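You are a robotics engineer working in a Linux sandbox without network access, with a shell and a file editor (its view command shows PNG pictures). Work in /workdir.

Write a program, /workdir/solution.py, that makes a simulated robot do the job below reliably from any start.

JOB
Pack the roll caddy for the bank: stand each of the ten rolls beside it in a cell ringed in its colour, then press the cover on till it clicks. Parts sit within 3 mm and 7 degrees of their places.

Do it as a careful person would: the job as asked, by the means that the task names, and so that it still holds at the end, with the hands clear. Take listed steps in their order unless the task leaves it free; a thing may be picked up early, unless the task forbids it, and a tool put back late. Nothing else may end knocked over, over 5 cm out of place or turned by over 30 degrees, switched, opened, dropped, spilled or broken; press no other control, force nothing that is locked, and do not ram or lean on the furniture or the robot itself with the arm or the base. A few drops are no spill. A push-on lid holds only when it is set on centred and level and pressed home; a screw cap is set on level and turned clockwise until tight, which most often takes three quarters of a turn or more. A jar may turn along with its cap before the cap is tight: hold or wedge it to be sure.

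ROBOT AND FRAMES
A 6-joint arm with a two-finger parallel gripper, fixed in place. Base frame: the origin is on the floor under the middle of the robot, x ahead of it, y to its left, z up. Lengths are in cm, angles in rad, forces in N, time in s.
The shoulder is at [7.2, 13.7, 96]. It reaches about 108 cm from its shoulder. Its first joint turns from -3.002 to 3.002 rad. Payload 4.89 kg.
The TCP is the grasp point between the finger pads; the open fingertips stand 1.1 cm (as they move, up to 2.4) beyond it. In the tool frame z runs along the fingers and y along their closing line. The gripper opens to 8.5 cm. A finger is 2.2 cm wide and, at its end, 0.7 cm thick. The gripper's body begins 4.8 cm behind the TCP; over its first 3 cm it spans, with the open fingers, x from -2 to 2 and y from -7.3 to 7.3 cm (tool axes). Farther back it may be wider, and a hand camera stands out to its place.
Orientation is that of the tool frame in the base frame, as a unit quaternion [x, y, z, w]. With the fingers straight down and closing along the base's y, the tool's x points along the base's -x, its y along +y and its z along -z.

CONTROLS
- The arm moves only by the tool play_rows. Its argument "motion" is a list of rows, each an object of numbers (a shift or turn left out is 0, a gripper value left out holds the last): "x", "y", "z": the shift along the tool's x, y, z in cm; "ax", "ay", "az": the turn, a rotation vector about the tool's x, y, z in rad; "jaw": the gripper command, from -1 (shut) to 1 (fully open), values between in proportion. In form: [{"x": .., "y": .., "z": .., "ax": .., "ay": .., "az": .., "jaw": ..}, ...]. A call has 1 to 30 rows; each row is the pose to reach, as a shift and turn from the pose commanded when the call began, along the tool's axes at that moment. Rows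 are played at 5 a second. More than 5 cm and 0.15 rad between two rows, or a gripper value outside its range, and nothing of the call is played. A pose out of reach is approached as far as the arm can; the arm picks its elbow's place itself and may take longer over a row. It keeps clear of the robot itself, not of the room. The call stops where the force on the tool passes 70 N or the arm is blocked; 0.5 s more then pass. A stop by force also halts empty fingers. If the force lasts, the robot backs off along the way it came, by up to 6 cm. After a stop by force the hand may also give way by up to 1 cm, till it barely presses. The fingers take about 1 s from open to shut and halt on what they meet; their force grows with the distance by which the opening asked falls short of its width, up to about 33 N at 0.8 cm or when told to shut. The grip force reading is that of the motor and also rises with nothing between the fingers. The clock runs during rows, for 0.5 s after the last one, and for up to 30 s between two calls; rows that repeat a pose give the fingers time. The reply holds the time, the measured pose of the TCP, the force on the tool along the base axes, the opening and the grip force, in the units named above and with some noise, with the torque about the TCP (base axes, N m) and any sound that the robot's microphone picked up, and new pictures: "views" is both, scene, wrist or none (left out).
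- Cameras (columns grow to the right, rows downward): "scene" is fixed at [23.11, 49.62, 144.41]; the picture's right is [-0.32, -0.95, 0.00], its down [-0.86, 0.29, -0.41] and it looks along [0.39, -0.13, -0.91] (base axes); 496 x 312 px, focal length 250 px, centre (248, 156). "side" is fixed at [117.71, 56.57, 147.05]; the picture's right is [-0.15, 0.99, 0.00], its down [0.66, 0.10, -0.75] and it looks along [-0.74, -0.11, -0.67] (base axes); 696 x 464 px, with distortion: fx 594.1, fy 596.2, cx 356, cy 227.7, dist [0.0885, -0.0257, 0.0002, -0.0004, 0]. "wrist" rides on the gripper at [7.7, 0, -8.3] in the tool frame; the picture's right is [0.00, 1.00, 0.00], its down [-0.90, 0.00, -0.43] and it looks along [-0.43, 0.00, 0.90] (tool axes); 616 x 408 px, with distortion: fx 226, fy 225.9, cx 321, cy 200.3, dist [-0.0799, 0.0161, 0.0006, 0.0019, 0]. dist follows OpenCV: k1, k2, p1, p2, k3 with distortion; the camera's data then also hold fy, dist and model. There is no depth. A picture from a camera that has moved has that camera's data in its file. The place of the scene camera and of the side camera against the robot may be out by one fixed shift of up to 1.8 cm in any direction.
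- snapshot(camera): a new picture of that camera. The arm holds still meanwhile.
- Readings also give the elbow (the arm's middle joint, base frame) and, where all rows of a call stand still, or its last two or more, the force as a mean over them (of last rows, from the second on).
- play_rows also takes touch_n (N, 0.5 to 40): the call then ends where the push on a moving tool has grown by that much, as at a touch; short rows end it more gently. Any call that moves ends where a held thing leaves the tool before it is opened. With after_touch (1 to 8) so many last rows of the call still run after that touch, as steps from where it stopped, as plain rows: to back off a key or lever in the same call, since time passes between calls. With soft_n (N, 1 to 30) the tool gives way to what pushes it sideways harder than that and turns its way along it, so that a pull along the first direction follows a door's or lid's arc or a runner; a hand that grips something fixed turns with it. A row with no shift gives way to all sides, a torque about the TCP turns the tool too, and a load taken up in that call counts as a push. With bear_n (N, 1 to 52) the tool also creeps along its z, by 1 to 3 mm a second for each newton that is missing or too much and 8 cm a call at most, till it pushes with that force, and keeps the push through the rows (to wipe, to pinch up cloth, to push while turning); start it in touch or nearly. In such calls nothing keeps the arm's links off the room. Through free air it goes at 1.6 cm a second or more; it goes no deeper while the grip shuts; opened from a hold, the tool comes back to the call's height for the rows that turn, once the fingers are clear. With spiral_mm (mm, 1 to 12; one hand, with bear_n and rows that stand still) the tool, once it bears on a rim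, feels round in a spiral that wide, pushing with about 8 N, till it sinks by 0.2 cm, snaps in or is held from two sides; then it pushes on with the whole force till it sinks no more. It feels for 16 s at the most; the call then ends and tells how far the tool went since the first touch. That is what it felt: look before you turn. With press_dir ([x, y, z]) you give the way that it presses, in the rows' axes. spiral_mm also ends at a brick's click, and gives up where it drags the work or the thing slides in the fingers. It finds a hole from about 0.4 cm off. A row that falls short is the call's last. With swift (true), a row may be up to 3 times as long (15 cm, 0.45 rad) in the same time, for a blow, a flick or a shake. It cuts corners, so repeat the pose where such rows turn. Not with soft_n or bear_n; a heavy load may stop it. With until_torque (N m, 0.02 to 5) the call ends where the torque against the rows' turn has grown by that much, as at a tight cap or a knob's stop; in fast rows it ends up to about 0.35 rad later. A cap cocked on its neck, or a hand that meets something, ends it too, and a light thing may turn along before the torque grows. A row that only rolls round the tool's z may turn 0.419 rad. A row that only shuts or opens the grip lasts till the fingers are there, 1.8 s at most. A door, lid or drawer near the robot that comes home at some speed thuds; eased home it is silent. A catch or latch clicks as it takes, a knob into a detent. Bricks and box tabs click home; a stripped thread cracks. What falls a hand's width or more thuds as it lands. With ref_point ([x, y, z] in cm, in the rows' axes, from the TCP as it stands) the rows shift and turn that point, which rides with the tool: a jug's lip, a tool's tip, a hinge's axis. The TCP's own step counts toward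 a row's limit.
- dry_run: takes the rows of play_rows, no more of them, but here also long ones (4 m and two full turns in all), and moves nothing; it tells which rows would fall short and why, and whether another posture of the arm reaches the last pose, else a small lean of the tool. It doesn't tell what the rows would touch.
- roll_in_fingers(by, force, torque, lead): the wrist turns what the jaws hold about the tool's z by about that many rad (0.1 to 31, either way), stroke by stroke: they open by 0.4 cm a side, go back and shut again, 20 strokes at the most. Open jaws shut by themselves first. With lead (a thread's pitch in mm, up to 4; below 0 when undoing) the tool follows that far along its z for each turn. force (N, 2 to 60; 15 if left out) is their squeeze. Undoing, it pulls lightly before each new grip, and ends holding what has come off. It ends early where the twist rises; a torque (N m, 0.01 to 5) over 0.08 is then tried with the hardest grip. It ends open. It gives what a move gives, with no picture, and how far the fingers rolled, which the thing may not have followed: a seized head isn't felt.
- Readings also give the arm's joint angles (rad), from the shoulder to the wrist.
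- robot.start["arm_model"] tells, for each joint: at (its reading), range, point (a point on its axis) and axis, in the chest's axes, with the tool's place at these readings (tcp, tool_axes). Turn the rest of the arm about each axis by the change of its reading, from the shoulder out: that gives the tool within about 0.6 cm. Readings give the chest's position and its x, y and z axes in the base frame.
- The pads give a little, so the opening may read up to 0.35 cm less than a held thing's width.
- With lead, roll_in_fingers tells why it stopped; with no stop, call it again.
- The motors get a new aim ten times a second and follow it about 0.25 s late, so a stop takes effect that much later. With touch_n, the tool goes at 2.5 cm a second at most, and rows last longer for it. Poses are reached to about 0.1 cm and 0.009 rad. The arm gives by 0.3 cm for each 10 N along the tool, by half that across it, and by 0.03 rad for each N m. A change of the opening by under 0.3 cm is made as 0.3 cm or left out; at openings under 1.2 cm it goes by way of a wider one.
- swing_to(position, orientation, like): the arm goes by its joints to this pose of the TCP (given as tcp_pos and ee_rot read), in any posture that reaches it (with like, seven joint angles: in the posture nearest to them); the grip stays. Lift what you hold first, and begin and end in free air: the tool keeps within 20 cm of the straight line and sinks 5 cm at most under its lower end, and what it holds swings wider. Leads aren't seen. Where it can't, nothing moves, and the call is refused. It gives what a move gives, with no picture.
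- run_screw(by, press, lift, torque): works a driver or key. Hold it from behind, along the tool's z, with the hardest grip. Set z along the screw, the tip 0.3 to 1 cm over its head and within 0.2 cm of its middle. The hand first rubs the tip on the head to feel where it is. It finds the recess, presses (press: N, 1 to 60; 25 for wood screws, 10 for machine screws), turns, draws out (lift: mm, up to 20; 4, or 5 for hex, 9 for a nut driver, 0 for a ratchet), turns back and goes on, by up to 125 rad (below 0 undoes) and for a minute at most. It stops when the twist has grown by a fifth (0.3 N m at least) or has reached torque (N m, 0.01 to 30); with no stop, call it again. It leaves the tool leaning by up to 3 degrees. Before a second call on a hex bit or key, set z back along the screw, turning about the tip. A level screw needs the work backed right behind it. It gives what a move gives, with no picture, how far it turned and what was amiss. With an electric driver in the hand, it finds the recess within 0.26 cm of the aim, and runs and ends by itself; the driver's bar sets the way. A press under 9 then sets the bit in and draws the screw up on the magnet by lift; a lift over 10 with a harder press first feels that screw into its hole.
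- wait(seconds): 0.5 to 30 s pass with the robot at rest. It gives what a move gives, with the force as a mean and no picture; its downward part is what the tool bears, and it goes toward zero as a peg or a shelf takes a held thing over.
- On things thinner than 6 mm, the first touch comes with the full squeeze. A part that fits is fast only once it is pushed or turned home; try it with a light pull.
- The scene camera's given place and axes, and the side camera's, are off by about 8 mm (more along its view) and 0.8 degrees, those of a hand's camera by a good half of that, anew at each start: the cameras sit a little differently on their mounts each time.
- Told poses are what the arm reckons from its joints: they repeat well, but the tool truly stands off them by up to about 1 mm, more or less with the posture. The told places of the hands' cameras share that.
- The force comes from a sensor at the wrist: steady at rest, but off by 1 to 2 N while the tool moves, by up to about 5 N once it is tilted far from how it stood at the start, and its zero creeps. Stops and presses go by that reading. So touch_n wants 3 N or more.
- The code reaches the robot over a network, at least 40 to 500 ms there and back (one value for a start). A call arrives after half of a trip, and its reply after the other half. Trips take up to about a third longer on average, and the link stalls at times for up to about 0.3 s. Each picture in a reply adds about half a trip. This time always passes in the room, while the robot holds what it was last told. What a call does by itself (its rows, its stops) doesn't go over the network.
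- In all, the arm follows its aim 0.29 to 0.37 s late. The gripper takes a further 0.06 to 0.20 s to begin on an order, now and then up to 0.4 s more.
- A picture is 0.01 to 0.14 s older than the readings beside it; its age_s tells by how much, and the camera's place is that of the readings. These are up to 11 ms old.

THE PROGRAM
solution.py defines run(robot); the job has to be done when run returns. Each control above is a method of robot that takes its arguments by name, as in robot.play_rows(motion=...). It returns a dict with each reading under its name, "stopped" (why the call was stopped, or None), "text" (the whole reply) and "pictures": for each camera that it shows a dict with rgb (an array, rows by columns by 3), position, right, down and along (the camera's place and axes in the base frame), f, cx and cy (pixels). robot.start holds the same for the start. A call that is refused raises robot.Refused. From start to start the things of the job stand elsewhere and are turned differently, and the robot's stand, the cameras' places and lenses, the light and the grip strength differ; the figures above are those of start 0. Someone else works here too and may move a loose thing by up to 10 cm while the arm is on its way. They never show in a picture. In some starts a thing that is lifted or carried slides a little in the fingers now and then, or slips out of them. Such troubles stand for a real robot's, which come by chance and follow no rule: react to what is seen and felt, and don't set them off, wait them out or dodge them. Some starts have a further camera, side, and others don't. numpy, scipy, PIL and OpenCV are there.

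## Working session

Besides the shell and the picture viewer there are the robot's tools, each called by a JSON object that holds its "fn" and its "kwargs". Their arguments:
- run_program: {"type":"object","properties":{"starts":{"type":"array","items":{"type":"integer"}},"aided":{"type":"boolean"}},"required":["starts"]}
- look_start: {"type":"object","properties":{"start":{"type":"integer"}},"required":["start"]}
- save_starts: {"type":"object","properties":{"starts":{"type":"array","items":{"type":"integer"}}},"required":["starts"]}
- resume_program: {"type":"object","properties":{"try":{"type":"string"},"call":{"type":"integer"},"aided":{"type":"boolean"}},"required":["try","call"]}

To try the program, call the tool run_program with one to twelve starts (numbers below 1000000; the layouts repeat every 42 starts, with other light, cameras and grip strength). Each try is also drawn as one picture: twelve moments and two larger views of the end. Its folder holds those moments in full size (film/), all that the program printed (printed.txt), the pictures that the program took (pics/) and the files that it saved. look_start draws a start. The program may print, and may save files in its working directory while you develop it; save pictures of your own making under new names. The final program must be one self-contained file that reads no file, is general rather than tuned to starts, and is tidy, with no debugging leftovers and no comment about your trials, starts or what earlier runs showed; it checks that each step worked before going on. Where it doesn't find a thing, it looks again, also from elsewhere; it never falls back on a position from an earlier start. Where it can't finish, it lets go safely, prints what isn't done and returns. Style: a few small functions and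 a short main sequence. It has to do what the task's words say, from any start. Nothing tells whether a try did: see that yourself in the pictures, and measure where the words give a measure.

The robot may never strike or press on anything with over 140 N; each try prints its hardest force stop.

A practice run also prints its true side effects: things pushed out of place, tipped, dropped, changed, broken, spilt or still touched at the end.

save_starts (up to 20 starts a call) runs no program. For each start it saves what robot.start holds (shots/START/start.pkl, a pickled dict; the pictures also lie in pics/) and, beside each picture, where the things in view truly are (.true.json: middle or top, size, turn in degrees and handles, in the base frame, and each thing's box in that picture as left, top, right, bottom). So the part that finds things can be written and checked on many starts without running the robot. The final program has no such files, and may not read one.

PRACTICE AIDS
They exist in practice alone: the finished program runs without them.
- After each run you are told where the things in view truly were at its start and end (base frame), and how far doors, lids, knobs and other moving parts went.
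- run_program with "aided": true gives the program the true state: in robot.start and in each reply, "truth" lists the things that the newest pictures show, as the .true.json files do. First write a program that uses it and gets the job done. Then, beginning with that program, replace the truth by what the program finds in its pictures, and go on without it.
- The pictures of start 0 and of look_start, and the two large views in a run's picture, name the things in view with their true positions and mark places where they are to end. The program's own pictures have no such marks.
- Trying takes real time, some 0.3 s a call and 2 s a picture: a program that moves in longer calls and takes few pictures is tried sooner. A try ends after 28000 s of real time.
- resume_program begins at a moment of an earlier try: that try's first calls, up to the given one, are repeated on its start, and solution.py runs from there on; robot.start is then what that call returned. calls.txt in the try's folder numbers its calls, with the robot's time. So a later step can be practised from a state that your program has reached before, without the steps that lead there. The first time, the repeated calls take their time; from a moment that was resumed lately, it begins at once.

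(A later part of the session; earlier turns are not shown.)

View /tmp/v.png

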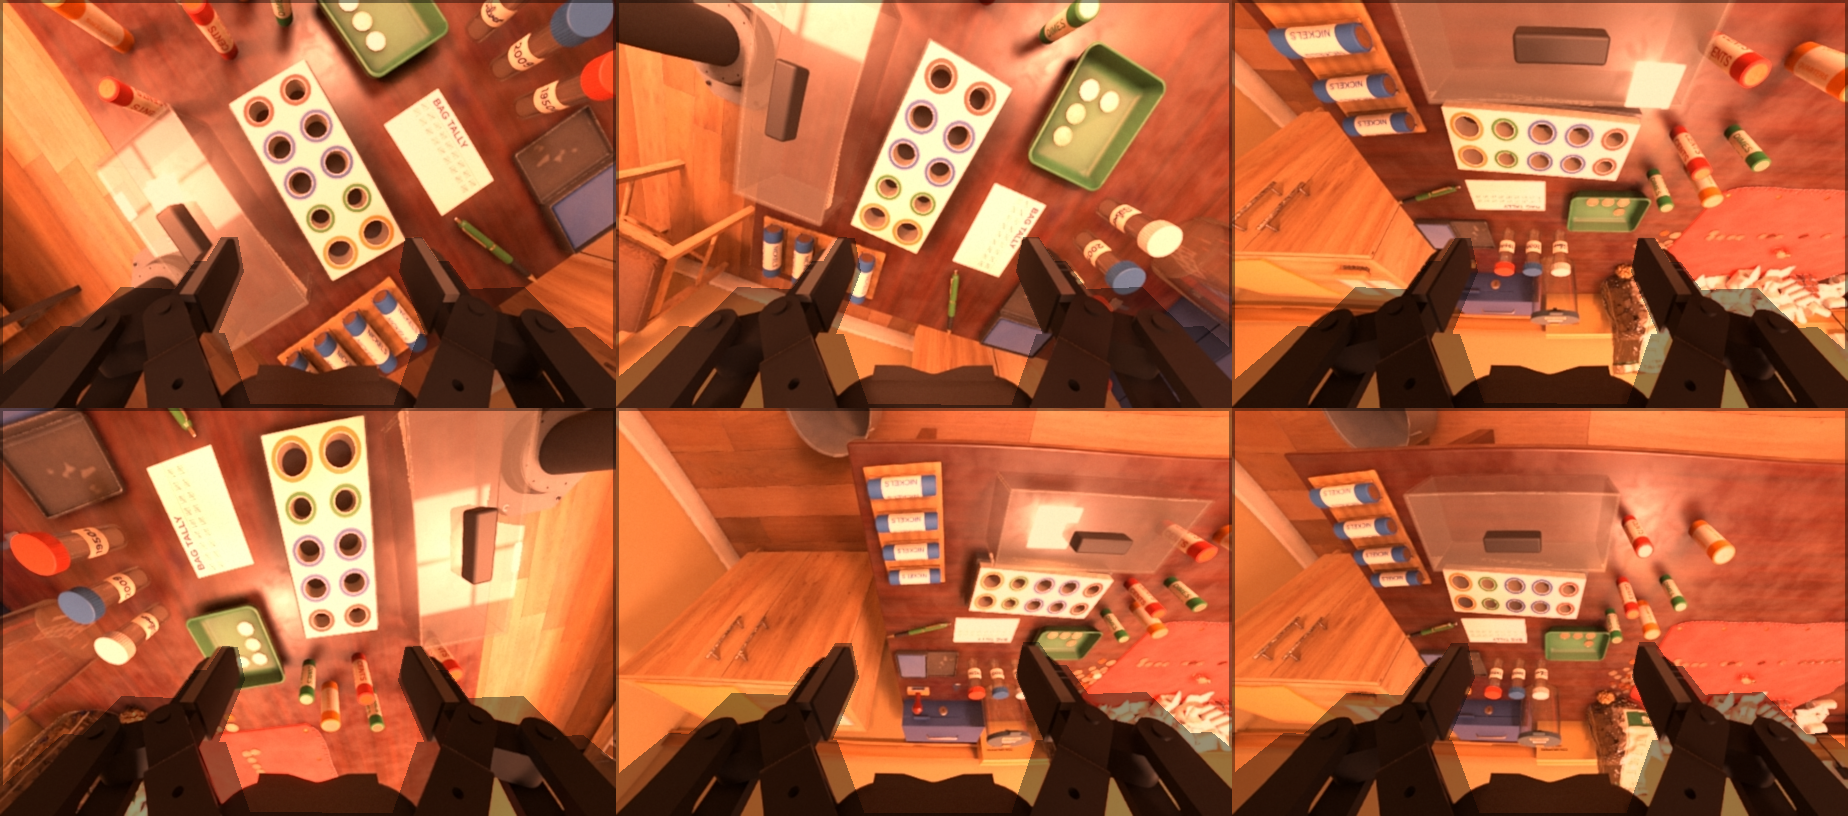

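```bash
cd /workdir && cat src/a_head.py src/b_see.py
```

```text
"""Stand ten coin rolls in the caddy's cells of their colours, then press the cover on.

Lengths are in cm and angles in rad. A pose is a 4 x 4 matrix in the base frame.
"""
import contextlib
import itertools
import re
from collections import namedtuple

import cv2
import numpy as np
from scipy.optimize import least_squares
from scipy.spatial.distance import cdist
from scipy.spatial.transform import Rotation

UP = np.array([0.0, 0.0, 1.0])
USUAL_TABLE = 76.0  # only to start the search; the height is then measured

# A roll's origin is its middle, with z along it.
Kind = namedtuple('Kind', 'radius length hues saturation ring ring_rgb')
KINDS = {
    'green': Kind(0.935, 6.9, (75, 150), 0.33, 1.49, (70, 130, 60)),
    'orange': Kind(1.265, 7.2, (20, 39), 0.76, 1.80, (240, 140, 50)),
    'red': Kind(1.0, 7.8, (-5, 13), 0.78, 1.54, (225, 75, 55)),
    'blue': Kind(1.12, 8.0, (200, 245), 0.25, 1.65, (85, 105, 155)),
}
LABEL, BAND = 0.286, 0.39  # from the middle to the label's edge and to the painted bands, as shares of the length
ROLL_ROUNDING = 0.2
Roll = namedtuple('Roll', 'colour pose')

# The caddy's origin is the middle of its top.
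Cell = namedtuple('Cell', 'colour place')
CELLS = [Cell(colour, (4.1 * (column - 2), row, 0.0))
         for column, colour in enumerate(('red', 'blue', 'blue', 'green', 'orange'))
         for row in (-2.1, 2.1)]
CADDY_TOP, CADDY_BASE = (10.35, 4.3), (10.9, 4.8)  # half sizes
CADDY_HEIGHT, CELL_DEPTH, LEDGE_DEPTH = 3.6, 2.8, 1.4
REST_HEIGHT = 0.4

# The cover's origin is the middle of its rim.
SHELL, SHELL_TOP = (10.8, 4.7), 7.2
HANDLE, HANDLE_TOP, HANDLE_ROUNDING = (3.0, 0.9), 9.2, 0.3

# The arm and hand.
SHOULDER, STRETCH = np.array([6.0, 0.0, 96.0]), 81.0
TOOL_LENGTH, WRIST_LINK, WRIST_OFFSET, JOINT_RADIUS = 24.2, 10.0, 13.3, 6.5
FINGERTIP, PAD_HALF_WIDTH, CAMERA = 2.4, 1.1, (7.7, 0.0, -8.3)
TAKING_GAP, RELEASE_GAP = 1.4, 0.9  # how much wider than a thing the fingers open
HEADROOM = 1.3  # over the tallest thing, for the lowest point of the hand and its load on their way
PATIENCE = 15  # steps without a further roll packed, before giving up


class Trouble(Exception):
    """A step did not work."""


# ---------------------------------------------------------------- geometry

def pose(place=(0, 0, 0), turn=(0, 0, 0)):
    result = np.eye(4)
    result[:3, :3] = Rotation.from_rotvec(turn).as_matrix()
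    result[:3, 3] = place
    return result


def placed(frame, points):
    return np.asarray(points) @ frame[:3, :3].T + frame[:3, 3]


def seen_from(frame, points):
    return (np.asarray(points) - frame[:3, 3]) @ frame[:3, :3]


def raised(frame, height):
    return pose(UP * height) @ frame


def unit(vectors):
    return vectors / np.maximum(np.linalg.norm(vectors, axis=-1, keepdims=True), 1e-9)


def level(angle):
    """The level unit vector(s) of this heading."""
    return np.stack([np.cos(angle), np.sin(angle), np.zeros_like(angle)], axis=-1)


def bearing(vector):
    return np.arctan2(vector[1], vector[0])


def turn_onto(start, end):
    """The shortest rotation vector that takes one unit vector to another."""
    axis = np.cross(start, end)
    return unit(axis) * np.arctan2(np.linalg.norm(axis), start @ end)


def ramp(values, low, high):
    return np.clip((values - low) / (high - low), 0, 1)


def finger_boxes(opening):
    """Boxes (x, y and z ranges in the tool frame) round the fingers and the palm."""
    gap = opening / 2
    tip = FINGERTIP - 1.3 * ramp(opening, 4.0, 8.5) ** 1.5
    finger = [((-1.1, 1.1), (gap, gap + 0.8), (tip - 1.8, tip)),
              ((-1.1, 1.1), (gap, gap + 1.3), (tip - 3.8, tip - 1.8)),
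              ((-1.5, 1.5), (gap - 0.1, gap + 3.1), (tip - 5.7, tip - 3.8)),
              ((-2.0, 2.0), (0.6 * gap, max(6.5, gap + 3.1)), (-8.0, tip - 5.7))]
    other = [(x, (-y[1], -y[0]), z) for x, y, z in finger]
    return finger + other + [((-2.0, 2.0), (-3.0, 3.0), (-8.0, -6.2))]


def hand_boxes(opening):
    """The same with the gripper's body and the camera."""
    return finger_boxes(opening) + [((-3.8, 3.8), (-3.8, 3.8), (-24.0, -7.8)),
                                    ((-5.9, -3.8), (-2.0, 2.0), (-11.5, -7.4)),
                                    ((6.4, 9.6), (-1.4, 1.4), (-11.3, -7.7))]
# ---------------------------------------------------------------- pictures

class View:
    """A picture with its camera's pose; `free` marks the pixels that the hand does not hide."""

    def __init__(self, picture):
        self.lens = picture
        self.rgb = picture['rgb'].astype(np.float32)
        axes = np.column_stack([picture['right'], picture['down'], picture['along']])
        self.told = self.pose = pose(picture['position'], Rotation.from_matrix(axes).as_rotvec())
        self.free = np.ones(self.rgb.shape[:2], np.float32)
        self.free[:3] = self.free[-3:] = self.free[:, :3] = self.free[:, -3:] = 0
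        hue, self.saturation, self.value = cv2.split(cv2.cvtColor(self.rgb / 255, cv2.COLOR_RGB2HSV))
        hue = (hue + 60) % 360 - 60
        paling = 1 - 0.35 * ramp(self.value, 0.6, 1.0)  # strong light washes the colours out
        self.paint = {colour: ramp(np.minimum(hue - kind.hues[0], kind.hues[1] - hue), -3, 0)
                      * ramp(self.saturation - paling * kind.saturation, -0.05, 0.05) * ramp(self.value, 0.04, 0.1)
                      for colour, kind in KINDS.items()}

    @property
    def eye(self):
        return self.pose[:3, 3]

    def project(self, points):
        x, y, z = np.moveaxis(seen_from(self.pose, points), -1, 0)
        z = np.maximum(z, 0.25 * np.hypot(x, y) + 1e-6)
        x, y = x / z, y / z
        k1, k2, p1, p2, k3 = self.lens.get('dist', np.zeros(5))
        r2 = np.minimum(x * x + y * y, 1.6 * (np.hypot(*self.free.shape) / 2 / self.lens['f']) ** 2)
        gain = 1 + r2 * (k1 + r2 * (k2 + r2 * k3))
        x, y = x * gain + 2 * p1 * x * y + p2 * (r2 + 2 * x * x), y * gain + 2 * p2 * x * y + p1 * (r2 + 2 * y * y)
        return np.stack([x * self.lens['f'] + self.lens['cx'],
                         y * self.lens.get('fy', self.lens['f']) + self.lens['cy']], axis=-1)

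    def without(self, solids):
        """The free mask less the outlines of these convex clouds of points."""
        free = self.free.copy()
        for points in solids:
            cv2.fillConvexPoly(free, cv2.convexHull(np.rint(self.project(points)).astype(np.int32)), 0)
        return free


def sample(image, pixels, method=cv2.INTER_LINEAR):
    """The image's values at pixels of any shape; zero outside it."""
    flat = pixels.reshape(-1, 2).astype(np.float32)
    padded = np.concatenate([flat, np.zeros((512 - len(flat) % 512, 2), np.float32)])
    values = cv2.remap(image, padded.reshape(-1, 512, 2), None, method)
    return values.reshape(len(padded), -1)[:len(flat)].reshape(pixels.shape[:-1] + image.shape[2:])


def grid(half_x, half_y, step):
    x, y = np.meshgrid(np.arange(-half_x, half_x + step / 2, step), np.arange(-half_y, half_y + step / 2, step))
    return np.stack([x, y, np.zeros_like(x)], axis=-1)


# An outline is an array of rows: a point, its direction along the edge, and a sign. The sign is 1 if the picture,
# seen from outside the part, is brighter on the right of that direction, -1 if on the left and 0 if unknown.

def edge_rows(points, directions, sign):
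    return np.column_stack([points, np.broadcast_to(directions, points.shape), np.full(len(points), sign)])


def arc(centre, radius, angles, sign=0):
    return edge_rows(np.add(centre, radius * level(angles)), level(angles + np.pi / 2), sign)


def line(start, end, count, sign=0):
    return edge_rows(np.linspace(start, end, 2 * count + 1)[1::2], unit(np.subtract(end, start)), sign)


def rectangle(half, height, spacing, sign=0):
    corners = np.array([(x * half[0], y * half[1], height) for x, y in ((1, 1), (-1, 1), (-1, -1), (1, -1))])
    sides = zip(corners, np.roll(corners, -1, axis=0))
    return np.vstack([line(a, b, round(np.linalg.norm(b - a) / spacing), sign) for a, b in sides])


def rounded(edges, eye, radius):
    """The silhouette of a rounding of this radius about these edges."""
    return np.hstack([edges[:, :3] + radius * unit(np.cross(edges[:, 3:6], eye - edges[:, :3])), edges[:, 3:]])


def ring_outline(eye):
    return np.vstack([arc(cell.place, KINDS[cell.colour].ring, np.arange(24) * np.pi / 12, 1) for cell in CELLS])


def caddy_outline(eye):
    return np.vstack([ring_outline(eye), rectangle(CADDY_TOP, 0, 0.8, -1)])


def cover_outline(eye):
    """The shell's top and the handle's silhouette, which runs along its foot on the sides that face the eye."""
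    handle = rectangle(np.subtract(HANDLE, HANDLE_ROUNDING), HANDLE_TOP - HANDLE_ROUNDING, 0.15)
    facing = np.einsum('ij,ij->i', np.cross(handle[:, 3:6], UP), eye - handle[:, :3]) > 0
    handle[facing, 2] = SHELL_TOP + HANDLE_ROUNDING
    return np.vstack([rounded(handle, eye, HANDLE_ROUNDING), rectangle(SHELL, SHELL_TOP - 0.1, 0.6)])


def roll_outline(colour):
    radius, length = KINDS[colour][:2]

    def outline(eye):
        front = bearing(eye)
        spread = np.arccos(min(radius / np.hypot(*eye[:2]), 1))
        near = front + spread * np.linspace(-0.8, 0.8, 12)
        far = front + np.pi + (np.pi - spread) * np.linspace(-0.9, 0.9, 12)
        edges = [line(foot - 0.46 * length * UP, foot + 0.46 * length * UP, 22)
                 for foot in radius * level(front + np.array([-spread, spread]))]
        for end in (-1, 1):
            end_in_view = end * eye[2] > length / 2
            edges.append(arc(end * LABEL * length * UP, radius, near, end))
            rim = arc(end * (length / 2 - ROLL_ROUNDING) * UP, radius - ROLL_ROUNDING, far if end_in_view else near)
            edges.append(rounded(rim, eye, ROLL_ROUNDING * (end if end_in_view else -end)))
        return np.vstack(edges)
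    return outline


Fit = namedtuple('Fit', 'pose support matches')


def edge_profiles(view, free, outline, frame, pivot, offsets):
    """For each visible outline point: itself, its pixel, its normal, how its edge moves with a shift and turn
    about the pivot, and the contrast across it at these pixel offsets."""
    edges = outline(seen_from(frame, view.eye))
    edges = edges[sample(free, view.project(placed(frame, edges[:, :3]))) > 0.9]
    points, sign = placed(frame, edges[:, :3]), edges[:, 6:]
    pixels = view.project(points)
    along = unit(view.project(points + 0.01 * edges[:, 3:6] @ frame[:3, :3].T) - pixels)
    normals = along[:, ::-1] * (-1, 1)
    slope = np.column_stack([((view.project(points + 0.01 * axis) - pixels) * normals).sum(1) / 0.01
                             for axis in pivot[:3, :3].T])
    slopes = np.hstack([slope, np.cross(seen_from(pivot, points), slope)])
    right, left = (sample(view.rgb, pixels[:, None] + (offsets + side)[:, None] * normals[:, None], cv2.INTER_CUBIC)
                   for side in (0.8, -0.8))
    step = np.where(sign == 0, np.sqrt(((right - left) ** 2).mean(2)), (sign * (right - left).mean(2)).clip(0))
    floor = 3 + 0.02 * (right + left).mean((1, 2))
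    return edges[:, :3], pixels, normals, slopes, step / floor[:, None]


def peak_offsets(contrast, offsets):
    """Where the strongest edge near the middle of each profile lies, and how far it can be trusted (0 to 1)."""
    best = (contrast * (1 - 0.08 * offsets ** 2)).argmax(1).clip(1, len(offsets) - 2)
    before, peak, after = (contrast[np.arange(len(best)), best + shift] for shift in (-1, 0, 1))
    between = (0.5 * (before - after) / np.minimum(before - 2 * peak + after, -1e-6)).clip(-2, 2)
    return offsets[best] + between * (offsets[1] - offsets[0]), ramp(peak, 0.3, 1.5)


def fit(views, outline, guess, spread, pivot=None, hiding=()):
    """Lay a part's outline on the pictures' edges, first by a random search and then by robust least squares.

    `spread` is the doubt in the three shifts and three turns along the pivot's axes. The support is the share of
    the outline that meets an edge.
    """
    pivot = pose(guess[:3, 3]) if pivot is None else pivot
    spread, change = np.asarray(spread, float), np.zeros(6)
    masks = [view.without(hiding) for view in views]
    chance = np.random.default_rng(0)

    def frames():
        shifted = pivot @ pose(change[:3] * spread[:3], change[3:] * spread[3:])
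        return shifted @ np.linalg.inv(pivot) @ guess, shifted

    def measure(offsets):
        parts = [edge_profiles(view, free, outline, *frames(), offsets) for view, free in zip(views, masks)]
        return map(np.concatenate, zip(*parts))

    wide = np.arange(-20, 20.1, 0.5)
    for scale in (1, 0.5, 0.2, 0.07):
        *_, slopes, contrast = measure(wide)
        trials = chance.normal(size=(3000, 6)) * scale * (spread > 0) * (np.arange(3000) > 0)[:, None]
        index = np.rint(2 * (trials @ (slopes * spread).T - wide[0])).astype(int).clip(0, len(wide) - 1)
        merit = (contrast / (contrast + 2))[np.arange(len(contrast)), index].sum(1)
        change += trials[(merit - 0.004 * len(contrast) * ((change + trials) ** 2).sum(1)).argmax()]
    narrow = np.arange(-2, 2.1, 0.25)
    for tolerance in (1.0, 0.6, 0.4, 0.4):
        points, pixels, normals, slopes, contrast = measure(narrow)
        offsets, trust = peak_offsets(contrast, narrow)
        weighted = slopes * spread * (trust / (1 + (offsets / tolerance) ** 2))[:, None]
        change += np.linalg.solve(weighted.T @ (slopes * spread) + np.eye(6), weighted.T @ offsets - change)
    good = trust * (abs(offsets) < 0.8)
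    matches = [part[good > 0.5] for part in (points, pixels + offsets[:, None] * normals, normals)]
    return Fit(frames()[0], good.sum() / max(len(good), 40), matches)


def best_fit(views, outline, guesses, spread, **options):
    return max((fit(views, outline, guess, spread, **options) for guess in guesses), key=lambda found: found.support)


def on_table(shift, turn):
    return shift, shift, 0, 0, 0, turn


def scan(response, centre, reach, headings, step):
    """The best (score, level pose) near a centre; `response` scores a grid of base-frame points."""
    points, found = grid(reach, reach, step), []
    for heading in headings:
        plane = placed(pose(centre, UP * heading), points)
        scores = response(plane)
        best = np.unravel_index(scores.argmax(), scores.shape)
        found.append((scores[best], pose(plane[best], UP * heading)))
    return max(found, key=lambda item: item[0])


def spot_caddy(view, centre, reach, headings, step=0.3):
    """Correlate the picture, laid out on the caddy's plane, with the pattern of its rings."""
    columns, rows = (int(half / step) + 1 for half in CADDY_TOP)
    points = grid(columns * step, rows * step, step / 3)
    pattern = np.where((abs(points[..., :2]) < CADDY_TOP).all(-1)[..., None], (240, 215, 185), (90, 60, 50))
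    for cell in CELLS:
        distance, kind = np.linalg.norm(points - cell.place, axis=-1), KINDS[cell.colour]
        pattern[distance < kind.ring] = kind.ring_rgb
        pattern[distance < kind.ring - 0.5] = (80, 60, 50)
    pattern = np.ascontiguousarray(cv2.blur(pattern.astype(np.float32), (5, 5))[::3, ::3])
    tint = np.float32([[1.5, -0.7, -0.2], [-0.7, 1.9, -0.6], [-0.2, -0.6, 1.4]])

    def response(plane):
        flat = cv2.transform(sample(view.rgb, view.project(plane)), tint)
        flat[::2, ::2] += 6  # a faint texture, so that blank areas do not correlate
        scores = cv2.matchTemplate(flat, cv2.transform(pattern, tint), cv2.TM_CCOEFF_NORMED)
        return np.pad(scores, ((rows, rows), (columns, columns)))
    return scan(response, centre, reach, headings, step)


def spot_cover(views, centre, reach, step=0.2):
    """Look for the dull dark handle with the edges of the shell's top round it."""
    def shifted_mean(image, half, shift=(0, 0)):
        size = tuple(2 * round(h / step) + 1 for h in half)
        return np.roll(cv2.blur(image, size), [round(s / step) for s in shift[::-1]], axis=(0, 1))

    def frame_of_edges(view, plane, half):
        pixels = view.project(plane)
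        flat, free = sample(view.rgb, pixels), sample(view.free, pixels)
        across = [np.abs(cv2.Sobel(flat, -1, *order)).mean(2) for order in ((1, 0), (0, 1))]
        ends, sides = (ramp(a - b, 3, 30) * free for a, b in (across, across[::-1]))
        return sum(shifted_mean(ends, (0, half[1]), (sign * half[0], 0))
                   + shifted_mean(sides, (half[0], 0), (0, sign * half[1])) for sign in (-1, 1)) / 4

    def response(plane):
        total = 0
        for view in views:
            dull = ramp(view.saturation, 0.5, 0.38) * ramp(view.value, 0.7, 0.55) * view.free
            inside = shifted_mean(sample(dull, view.project(plane + UP * HANDLE_TOP)), np.subtract(HANDLE, 0.3))
            total = total + (inside * frame_of_edges(view, plane + UP * HANDLE_TOP, HANDLE)
                             * (0.3 + frame_of_edges(view, plane + UP * SHELL_TOP, SHELL)))
        return total / len(views)
    return scan(response, centre, reach, np.radians(np.arange(0, 180, 4)), step)


def roll_likeness(views, colour, centres, axes, sunk=False):
    """How much rolls at these places look like a pale label between two painted ends (0 to 1)."""
    radius, length = KINDS[colour][:2]
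    around, ends = (-0.8, 0, 0.8), ((1,) if sunk else (1, -1))
    total, weights = 0, 0.25
    for view in views:
        side = np.cross(axes, unit(view.eye - centres))
        broadside, side = np.linalg.norm(side, axis=1), unit(side)
        front = np.cross(side, axes)

        def patch(heights, angles, swell=0.0):
            rim = [(radius + swell) * (np.cos(angle) * front + np.sin(angle) * side) for angle in angles]
            return view.project(np.stack([centres + h * length * axes + r for h in heights for r in rim], axis=1))
        bands = patch([end * height for end in ends for height in (0.33, 0.39, 0.45)], around)
        label = patch((0.05, 0.15, 0.25) if sunk else (-0.25, -0.12, 0, 0.12, 0.25), around)
        beside = patch([end * BAND for end in ends], (-np.pi / 2, np.pi / 2), 0.45)
        band_paint, label_paint, stray_paint = (sample(view.paint[colour], p).mean(1) for p in (bands, label, beside))
        brighter = sample(view.rgb, label).mean((1, 2)) / (sample(view.rgb, bands).mean((1, 2)) + 1)
        weight = ramp(broadside, 0.15, 0.45) * (sample(view.free, np.hstack([bands, label])).mean(1) > 0.85)
        total = total + weight * (band_paint - label_paint) * ramp(brighter, 0.9, 1.35) * (1 - 0.7 * stray_paint)
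        weights = weights + weight
    return total / weights


def painted(views, colour, points, shift=0.0):
    """Which points show this colour, once shifted level towards the eye by so much."""
    pixels = (view.project(points + shift * unit((view.eye - points) * (1, 1, 0))) for view in views)
    return np.mean([sample(view.paint[colour], p) for view, p in zip(views, pixels)], axis=0) > 0.2


def standing_guesses(views, colour, floor):
    """Middles and axes of rolls that would stand on these points with a painted top."""
    radius, length = KINDS[colour][:2]
    centres = floor[painted(views, colour, floor + (0.5 + BAND) * length * UP, radius)] + length / 2 * UP
    return centres, np.tile(UP, (len(centres), 1))


def lying_guesses(views, colour, floor, slopes):
    """Middles and axes of rolls with painted ends that would rise from these points at these slopes."""
    radius, length = KINDS[colour][:2]
    ends = floor[painted(views, colour, floor + radius * UP)] + radius * UP
    directions = np.vstack([np.cos(slope) * level(np.radians(np.arange(0, 360, 6))) + np.sin(slope) * UP
                            for slope in slopes])
    axes = np.tile(directions, (len(ends), 1))
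    centres = np.repeat(ends, len(directions), axis=0) + BAND * length * axes
    keep = ~painted(views, colour, centres)
    keep[keep] = painted(views, colour, centres[keep] + BAND * length * axes[keep])
    return centres[keep], axes[keep]


def spot_rolls(views, colour, guesses):
    """The guesses that look most like rolls, the best first."""
    centres, axes = map(np.vstack, zip(*guesses))
    scores = roll_likeness(views, colour, centres, axes)
    centres, axes, scores = (values[scores > 0.12] for values in (centres, axes, scores))
    found = []
    while scores.any() and len(found) < 8:
        top = scores.argmax()
        found.append(Roll(colour, pose(centres[top], turn_onto(UP, axes[top]))))
        for own, other in itertools.product(KINDS[colour].length * np.linspace(-0.4, 0.4, 5), repeat=2):
            gaps = np.linalg.norm(centres + other * axes - centres[top] - own * axes[top], axis=1)
            scores[gaps < 1.6 * KINDS[colour].radius] = 0
    return found


def calibrate(views, caddy):
    """The hand camera's error on its mount and the caddy's pose that explain the rings in all views."""
    sightings = []
    for view in views:
        _, guess = spot_caddy(view, caddy[:3, 3], 14, bearing(caddy[:3, 0]) + np.radians(np.arange(-8, 9, 2)))
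        rough = fit([view], caddy_outline, guess, (0.2, 0.2, 0.8, 0.01, 0.01, 0.02))
        fine = fit([view], ring_outline, rough.pose, (0.05, 0.05, 0.2, 0.01, 0.01, 0.005))
        if fine.support < 0.6:
            raise Trouble('the caddy\'s rings are not clear in a picture')
        sightings.append(fine.matches)

    def unpack(x):
        return pose(x[:3], x[3:6]), pose(x[6:9], UP * x[9])

    def misfit(x):
        mount, frame = unpack(x)
        errors = []
        for view, (points, pixels, normals) in zip(views, sightings):
            view.pose = view.told @ mount
            errors.append(((view.project(placed(frame, points)) - pixels) * normals).sum(1))
        return np.concatenate(errors)
    solved = least_squares(misfit, np.r_[np.zeros(6), caddy[:3, 3], bearing(caddy[:3, 0])], loss='soft_l1', f_scale=0.3)
    if max(np.median(abs(part)) for part in np.array_split(misfit(solved.x), len(views))) > 0.5:
        raise Trouble('the pictures of the caddy do not agree')
    return unpack(solved.x)
```

```bash
cd /workdir && cat src/c_plan.py src/d_arm.py
```

```text
# ---------------------------------------------------------------- planning

# Spots are places on the table where rolls stood at first; snags are tool poses in which a grip failed.
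Scene = namedtuple('Scene', 'caddy cover loose seated spots snags')
# A grip is the tool's pose in the frame of the thing that it holds.
Plan = namedtuple('Plan', 'score thing grip')
SPINS = np.array([pose(turn=UP * angle) for angle in np.radians(np.arange(0, 360, 10))])


def hand(heading, lean, tool_point=(0, 0, 0), point=(0, 0, 0)):
    """The tool with the camera's side to this heading and the fingers leant from straight down towards it,
    shifted so that one of its own points lies on a given point."""
    return pose(point, UP * heading) @ pose(turn=(np.pi, 0, 0)) @ pose(turn=(0, lean, 0)) @ pose(np.negative(tool_point))


def wrist(tools):
    """For one or many tool poses: the wrist joints' centres, the reach to spare and the last joint's angle."""
    hub = tools[..., :3, 3] - TOOL_LENGTH * tools[..., :3, 2]
    x, y, _ = np.moveaxis(hub - SHOULDER, -1, 0)
    left = level(np.arctan2(y, x) + np.arccos(np.minimum(WRIST_OFFSET / np.hypot(x, y), 1)))
    knuckle = hub + WRIST_LINK * unit(np.cross(left, tools[..., :3, 2]))
    forearm = knuckle - WRIST_OFFSET * left
    last_joint = np.arctan2((left * tools[..., :3, 0]).sum(-1), (left * tools[..., :3, 1]).sum(-1))
    return np.stack([hub, knuckle, forearm], axis=-2), STRETCH - np.linalg.norm(forearm - SHOULDER, axis=-1), last_joint


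def box_corners(boxes):
    return np.array([list(itertools.product(*box)) for box in boxes])


def lowest(tools, points):
    """The height of the lowest of the wrist joints and these points of the tool frame."""
    return np.minimum(tools[..., 2, 3] + (tools[..., 2, :3] @ points.T).min(-1),
                      wrist(tools)[0][..., 2].min(-1) - JOINT_RADIUS)


def roll_points(roll):
    radius, length = KINDS[roll.colour][:2]
    ring = radius * level(np.arange(10) * np.pi / 5)
    return placed(roll.pose, np.vstack([ring + height * length * UP for height in np.linspace(-0.5, 0.5, 7)]))


def cover_points(cover):
    top = grid(*SHELL, 1.17).reshape(-1, 3) + SHELL_TOP * UP
    walls = [rectangle(SHELL, height, 1.2)[:, :3] for height in (0, 2.5, 5)]
    return placed(cover, np.vstack([top, grid(*HANDLE, 0.6).reshape(-1, 3) + HANDLE_TOP * UP] + walls))


def obstacles(scene, but=None):
    """Points on everything that the hand has to keep clear of."""
    clouds = [roll_points(roll) for roll in scene.loose + scene.seated if roll is not but]
    clouds.append(placed(scene.caddy, grid(*CADDY_BASE, 1.2).reshape(-1, 3)))
    if scene.cover is not but:
        clouds.append(cover_points(scene.cover))
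    return np.vstack(clouds)


def table_height(caddy):
    return caddy[2, 3] - CADDY_HEIGHT


def clearance(tools, opening, points, table):
    """The least distance from the hand and wrist to the points and the table, for each tool pose."""
    boxes = np.array(hand_boxes(opening))
    room = lowest(tools, box_corners(boxes).reshape(-1, 3)) - table
    for index, (tool, joints) in enumerate(zip(tools, wrist(tools)[0])):
        local = seen_from(tool, points)
        local = local[np.hypot(local[:, 0], local[:, 1]) < 12]
        outside = np.maximum(np.maximum(boxes[:, None, :, 0] - local, local - boxes[:, None, :, 1]), 0)
        room[index] = min(room[index], np.linalg.norm(outside, axis=2).min(initial=9),
                          cdist(joints, points).min() - JOINT_RADIUS)
    return room


def merits(scene, tools, opening, but):
    """How well these tool poses suit the arm; -inf where one is out of reach or too tight."""
    _, spare, last_joint = wrist(tools)
    spare = np.minimum(spare, wrist(raised(tools, HANDLE_TOP + 0.3))[1])
    usable = (spare > 0) & (abs(last_joint) < 2.8)
    for snag in scene.snags:
        usable &= np.linalg.norm(tools - snag, axis=(1, 2)) > 1.0
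    room = np.zeros(len(tools))
    room[usable] = clearance(tools[usable], opening, obstacles(scene, but), table_height(scene.caddy))
    return np.where(room > 0.2, np.minimum(room, 1) + 0.2 * np.minimum(spare, 2) - 0.05 * abs(last_joint), -np.inf)


def best(plans):
    return max([Plan(-np.inf, None, None), *plans], key=lambda plan: plan.score)


def best_frame(scene, frames, grip, opening, but):
    """Of these poses of a gripped thing, the one that suits the arm best."""
    return best(Plan(score, frame, grip) for score, frame in zip(merits(scene, frames @ grip, opening, but), frames))


def stands(roll):
    return roll.pose[2, 2] > 0.9


def seat(caddy, cell, colour):
    return caddy @ pose(cell.place + (KINDS[colour].length / 2 - CELL_DEPTH) * UP)


def closed_cover(caddy):
    return raised(caddy, -LEDGE_DEPTH)


def free_seats(scene, colour):
    """All turns of a roll in the empty cells of its colour."""
    seats = [seat(scene.caddy, cell, colour) for cell in CELLS if cell.colour == colour]
    taken = [roll.pose[:3, 3] for roll in scene.loose + scene.seated]
    return np.array([place @ spin for place in seats for spin in SPINS
                     if all(np.linalg.norm(place[:3, 3] - other) > 1.6 for other in taken)]).reshape(-1, 4, 4)


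def standing_grip(colour, lean):
    return hand(0, lean, (0, 0, 1.4), (0, 0, KINDS[colour].length / 2 - 1.0))


def lying_grip(lean, along):
    """A grip on a roll whose x points up, with the fingers' lowest corner a little under its axis."""
    return hand(0, lean - np.pi / 2, (-PAD_HALF_WIDTH * np.clip(4 * lean, -1, 1), 0, FINGERTIP), (-0.52, 0, along))


def lying_frames(roll):
    """The roll's pose with x upwards and z towards one end or the other."""
    frames = np.array([roll.pose, roll.pose])
    for frame, axis in zip(frames, (roll.pose[:3, 2], -roll.pose[:3, 2])):
        side = unit(np.cross(axis, UP))
        frame[:3, :3] = np.column_stack([np.cross(side, axis), side, axis])
    return frames


def end_grips(roll):
    """Grips near a roll's end, each with what it costs and the poses in which the roll can be taken by it."""
    if stands(roll):
        return [(0.5 * abs(lean), standing_grip(roll.colour, lean), roll.pose @ SPINS)
                for lean in np.radians([0, -10, -20, -30, -40, 40, 55])]
    return [(abs(lean - 1), lying_grip(lean, KINDS[roll.colour].length / 2 - 1.3), lying_frames(roll))
            for lean in np.radians([60, 65, 55, 50, 45])]


def plan_packing(scene, roll):
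    """The best way to take a roll so that it can be stood in a cell."""
    width, seats, plans = 2 * KINDS[roll.colour].radius, free_seats(scene, roll.colour), []
    for cost, grip, frames in end_grips(roll):
        take = best_frame(scene, frames, grip, width + TAKING_GAP, roll)
        if take.score > -np.inf:
            put = best_frame(scene, seats, grip, width + RELEASE_GAP, roll)
            plans.append(take._replace(score=take.score + put.score - cost))
    return best(plans)


def plan_moving(scene, roll):
    """The best way to take a lying roll by its middle, and a pose near the spots in which its end is easy to take."""
    radius, length = KINDS[roll.colour][:2]
    spots = scene.spots or [roll.pose[:3, 3]]
    middle, others = np.mean(spots, axis=0), obstacles(scene, roll)
    flat = pose((0, 0, table_height(scene.caddy) + radius), (0, -np.pi / 2, 0))
    rests = np.array([pose((*(middle + spot)[:2] / 2, 0)) @ spin @ flat for spot in [middle, *spots] for spin in SPINS])
    scores = np.array([min(cdist(roll_points(roll._replace(pose=rest)), others).min() - 3, 0.0) for rest in rests])
    scores += merits(scene, rests @ lying_grip(np.pi / 3, length / 2 - 1.3), 2 * radius + TAKING_GAP, roll)
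    scores -= 0.1 * np.linalg.norm(rests[:, :2, 3] - middle[:2], axis=1)
    rests, scores = rests[scores > -1], scores[scores > -1]
    options = [(Plan(-np.inf, None, None), None)]
    for lean, tip in np.radians(list(itertools.product((0, -15, 15, -30, 30), (0, -7, 7)))):
        grip = pose(turn=UP * tip) @ lying_grip(lean, 0)
        take = best_frame(scene, lying_frames(roll), grip, 2 * radius + TAKING_GAP, roll)
        totals = scores + merits(scene, rests @ grip, 2 * radius + RELEASE_GAP, roll) + take.score
        totals -= 0.5 * abs(lean) + 3 * abs(tip)
        options += [(take._replace(score=total), rest) for total, rest in zip(totals, rests)]
    return max(options, key=lambda option: option[0].score)


def plan_covering(scene):
    """The best way to take the cover by the ends of its handle so that it can be set on the caddy."""
    opening, turns, plans = 2 * HANDLE[0] + TAKING_GAP, SPINS[::18], []
    for lean in np.radians([0, -10, -20, -30, 20, 35]):
        grip = hand(np.pi / 2, lean, (0, 0, 1.0), (0, 0, SHELL_TOP + 1.5 + 0.8 * abs(lean)))
        take = best_frame(scene, scene.cover @ turns, grip, opening, scene.cover)
        put = best_frame(scene, closed_cover(scene.caddy) @ turns, grip, opening, scene.cover)
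        plans.append(take._replace(score=take.score + put.score - 0.5 * abs(lean)))
    return best(plans)
# ---------------------------------------------------------------- moving

def camera_heading(tool):
    """The heading of the camera's side, counted so that the last joint can turn from any one to any other."""
    heading = bearing(np.cross(UP, tool[:3, 1]))
    usual = bearing(tool[:3, 3] - SHOULDER) + np.pi - wrist(tool)[2]
    return usual + (heading - usual + np.pi) % (2 * np.pi) - np.pi


def within_reach(tool):
    while wrist(tool)[1] < -0.2:
        tool = pose(-0.3 * level(bearing(tool[:3, 3] - SHOULDER))) @ tool
    return tool


def straight(start, goal, step):
    """Poses along the straight line to the goal, ending with a pause there."""
    turn = Rotation.from_matrix(goal[:3, :3] @ start[:3, :3].T).as_rotvec()
    shift = goal[:3, 3] - start[:3, 3]
    count = int(max(np.linalg.norm(shift) / step, np.linalg.norm(turn) / 0.1)) + 1
    return [pose(start[:3, 3] + share * shift, share * turn) @ pose(-start[:3, 3]) @ start
            for share in np.arange(1, count + 1) / count] + [goal]


class Arm:
    """The robot, with what it has learnt of the table and its camera, and the part that it holds by which grip."""

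    def __init__(self, robot):
        self.robot, self.state = robot, robot.start
        self.table, self.skyline, self.mount = USUAL_TABLE, USUAL_TABLE + HANDLE_TOP, np.eye(4)
        self.part, self.grip, self.clicked = None, None, False

    @property
    def tool(self):
        return pose(self.state['tcp_pos'], Rotation.from_quat(self.state['ee_rot']).as_rotvec())

    @property
    def load(self):
        """The held part's points in the tool frame."""
        return seen_from(self.grip, self.part.points) if self.part else np.zeros((0, 3))

    def play(self, poses, opening=None, **options):
        """Go through these poses; tell why the arm stopped short, if it did."""
        jaw = {} if opening is None else {'jaw': min(opening / 4.25 - 1, 1)}
        for first in range(0, len(poses), 20):
            batch = poses[first:first + 20]
            steps = np.linalg.inv(self.tool) @ batch
            values = np.hstack([steps[:, :3, 3], Rotation.from_matrix(steps[:, :3, :3]).as_rotvec()])
            rows = [dict(zip(('x', 'y', 'z', 'ax', 'ay', 'az'), row), **jaw) for row in values.tolist()]
            try:
                self.state = self.robot.play_rows(motion=rows, **options)
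            except self.robot.Refused as refusal:
                raise Trouble(f'a move was refused: {refusal}') from refusal
            self.clicked |= bool(re.search(r'heard:.*(snap|click)', self.state['text']))
            self.check_load()
            if self.state['stopped']:
                return self.state['stopped']
            if np.linalg.norm(self.tool[:3, 3] - batch[-1][:3, 3]) > 1.0:
                return 'kept from its goal'
        return None

    def check_load(self):
        part = self.part
        if part and (self.state['opening'] < part.width - 0.8 or 'left the tool' in (self.state['stopped'] or '')):
            self.part = None
            raise Trouble(f'the {part.name} slipped out of the fingers')

    def above(self, tool):
        """This pose, raised as far as is needed to pass over the things on the table."""
        points = np.vstack([box_corners(hand_boxes(4.0)).reshape(-1, 3), self.load])
        return raised(tool, max(self.skyline + HEADROOM - lowest(tool, points), 0))

    def travel(self, goal, opening=None):
        """Rise clear, then carry the wrist straight to its place over the goal."""
        start, goal = self.above(self.tool), within_reach(self.above(goal))
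        if start[2, 3] > self.tool[2, 3] + 0.5:
            self.glide(straight(self.tool, within_reach(start), 2.0))
        swing = camera_heading(goal) - camera_heading(start)
        tilt = Rotation.from_matrix((pose(turn=UP * swing) @ start)[:3, :3].T @ goal[:3, :3]).as_rotvec()
        back = np.array([0, 0, -TOOL_LENGTH])
        path = []
        for share in np.linspace(0, 1, 200):
            tool = pose(turn=UP * swing * share) @ start @ pose(turn=tilt * share)
            hub = (1 - share) * placed(start, back) + share * placed(goal, back)
            tool[:2, 3] += (hub - placed(tool, back))[:2]
            tool[2, 3] += share * (goal[2, 3] - start[2, 3])
            path.append(within_reach(self.above(tool)))
        shifts = np.linalg.norm(np.diff(np.array(path)[:, :3, 3], axis=0), axis=1)
        rows = np.cumsum(np.maximum(shifts / 3.5, (abs(swing) + np.linalg.norm(tilt)) / 200 / 0.12))
        self.glide([path[index + 1] for index in np.flatnonzero(np.diff(np.floor(rows)))] + [goal, goal], opening)

    def glide(self, poses, opening=None):
        stopped = self.play(poses, opening)
        if stopped:
            raise Trouble('the arm was ' + stopped)

    def lower(self, goal, step=0.4):
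        """Go down to the goal, or to a touch on the way; tell how far above the goal the tool ended."""
        self.play(straight(self.tool, goal, step), touch_n=4)
        return self.tool[2, 3] - goal[2, 3]

    def bear(self, force, **options):
        """Push straight down with this force."""
        self.play([self.tool] * 6, bear_n=force, press_dir=(-self.tool[2, :3]).tolist(), **options)

    def release(self):
        self.part = None
        self.play([self.tool], self.state['opening'] + RELEASE_GAP)

    def look(self):
        view = View(self.robot.snapshot(camera='wrist')['pictures']['wrist'])
        view.pose = view.told @ self.mount
        view.free = view.without(placed(self.tool, box_corners(finger_boxes(self.state['opening']))))
        return view

    def look_at(self, point, distance, heading, slant):
        """Take a picture of the point from the side of this heading, slanted this far from straight above."""
        eye = point + distance * (np.cos(slant) * UP + np.sin(slant) * level(heading))
        self.travel(hand(heading, 0.26 - slant, CAMERA, eye), None if self.part else 8.5)
        return self.look()
```

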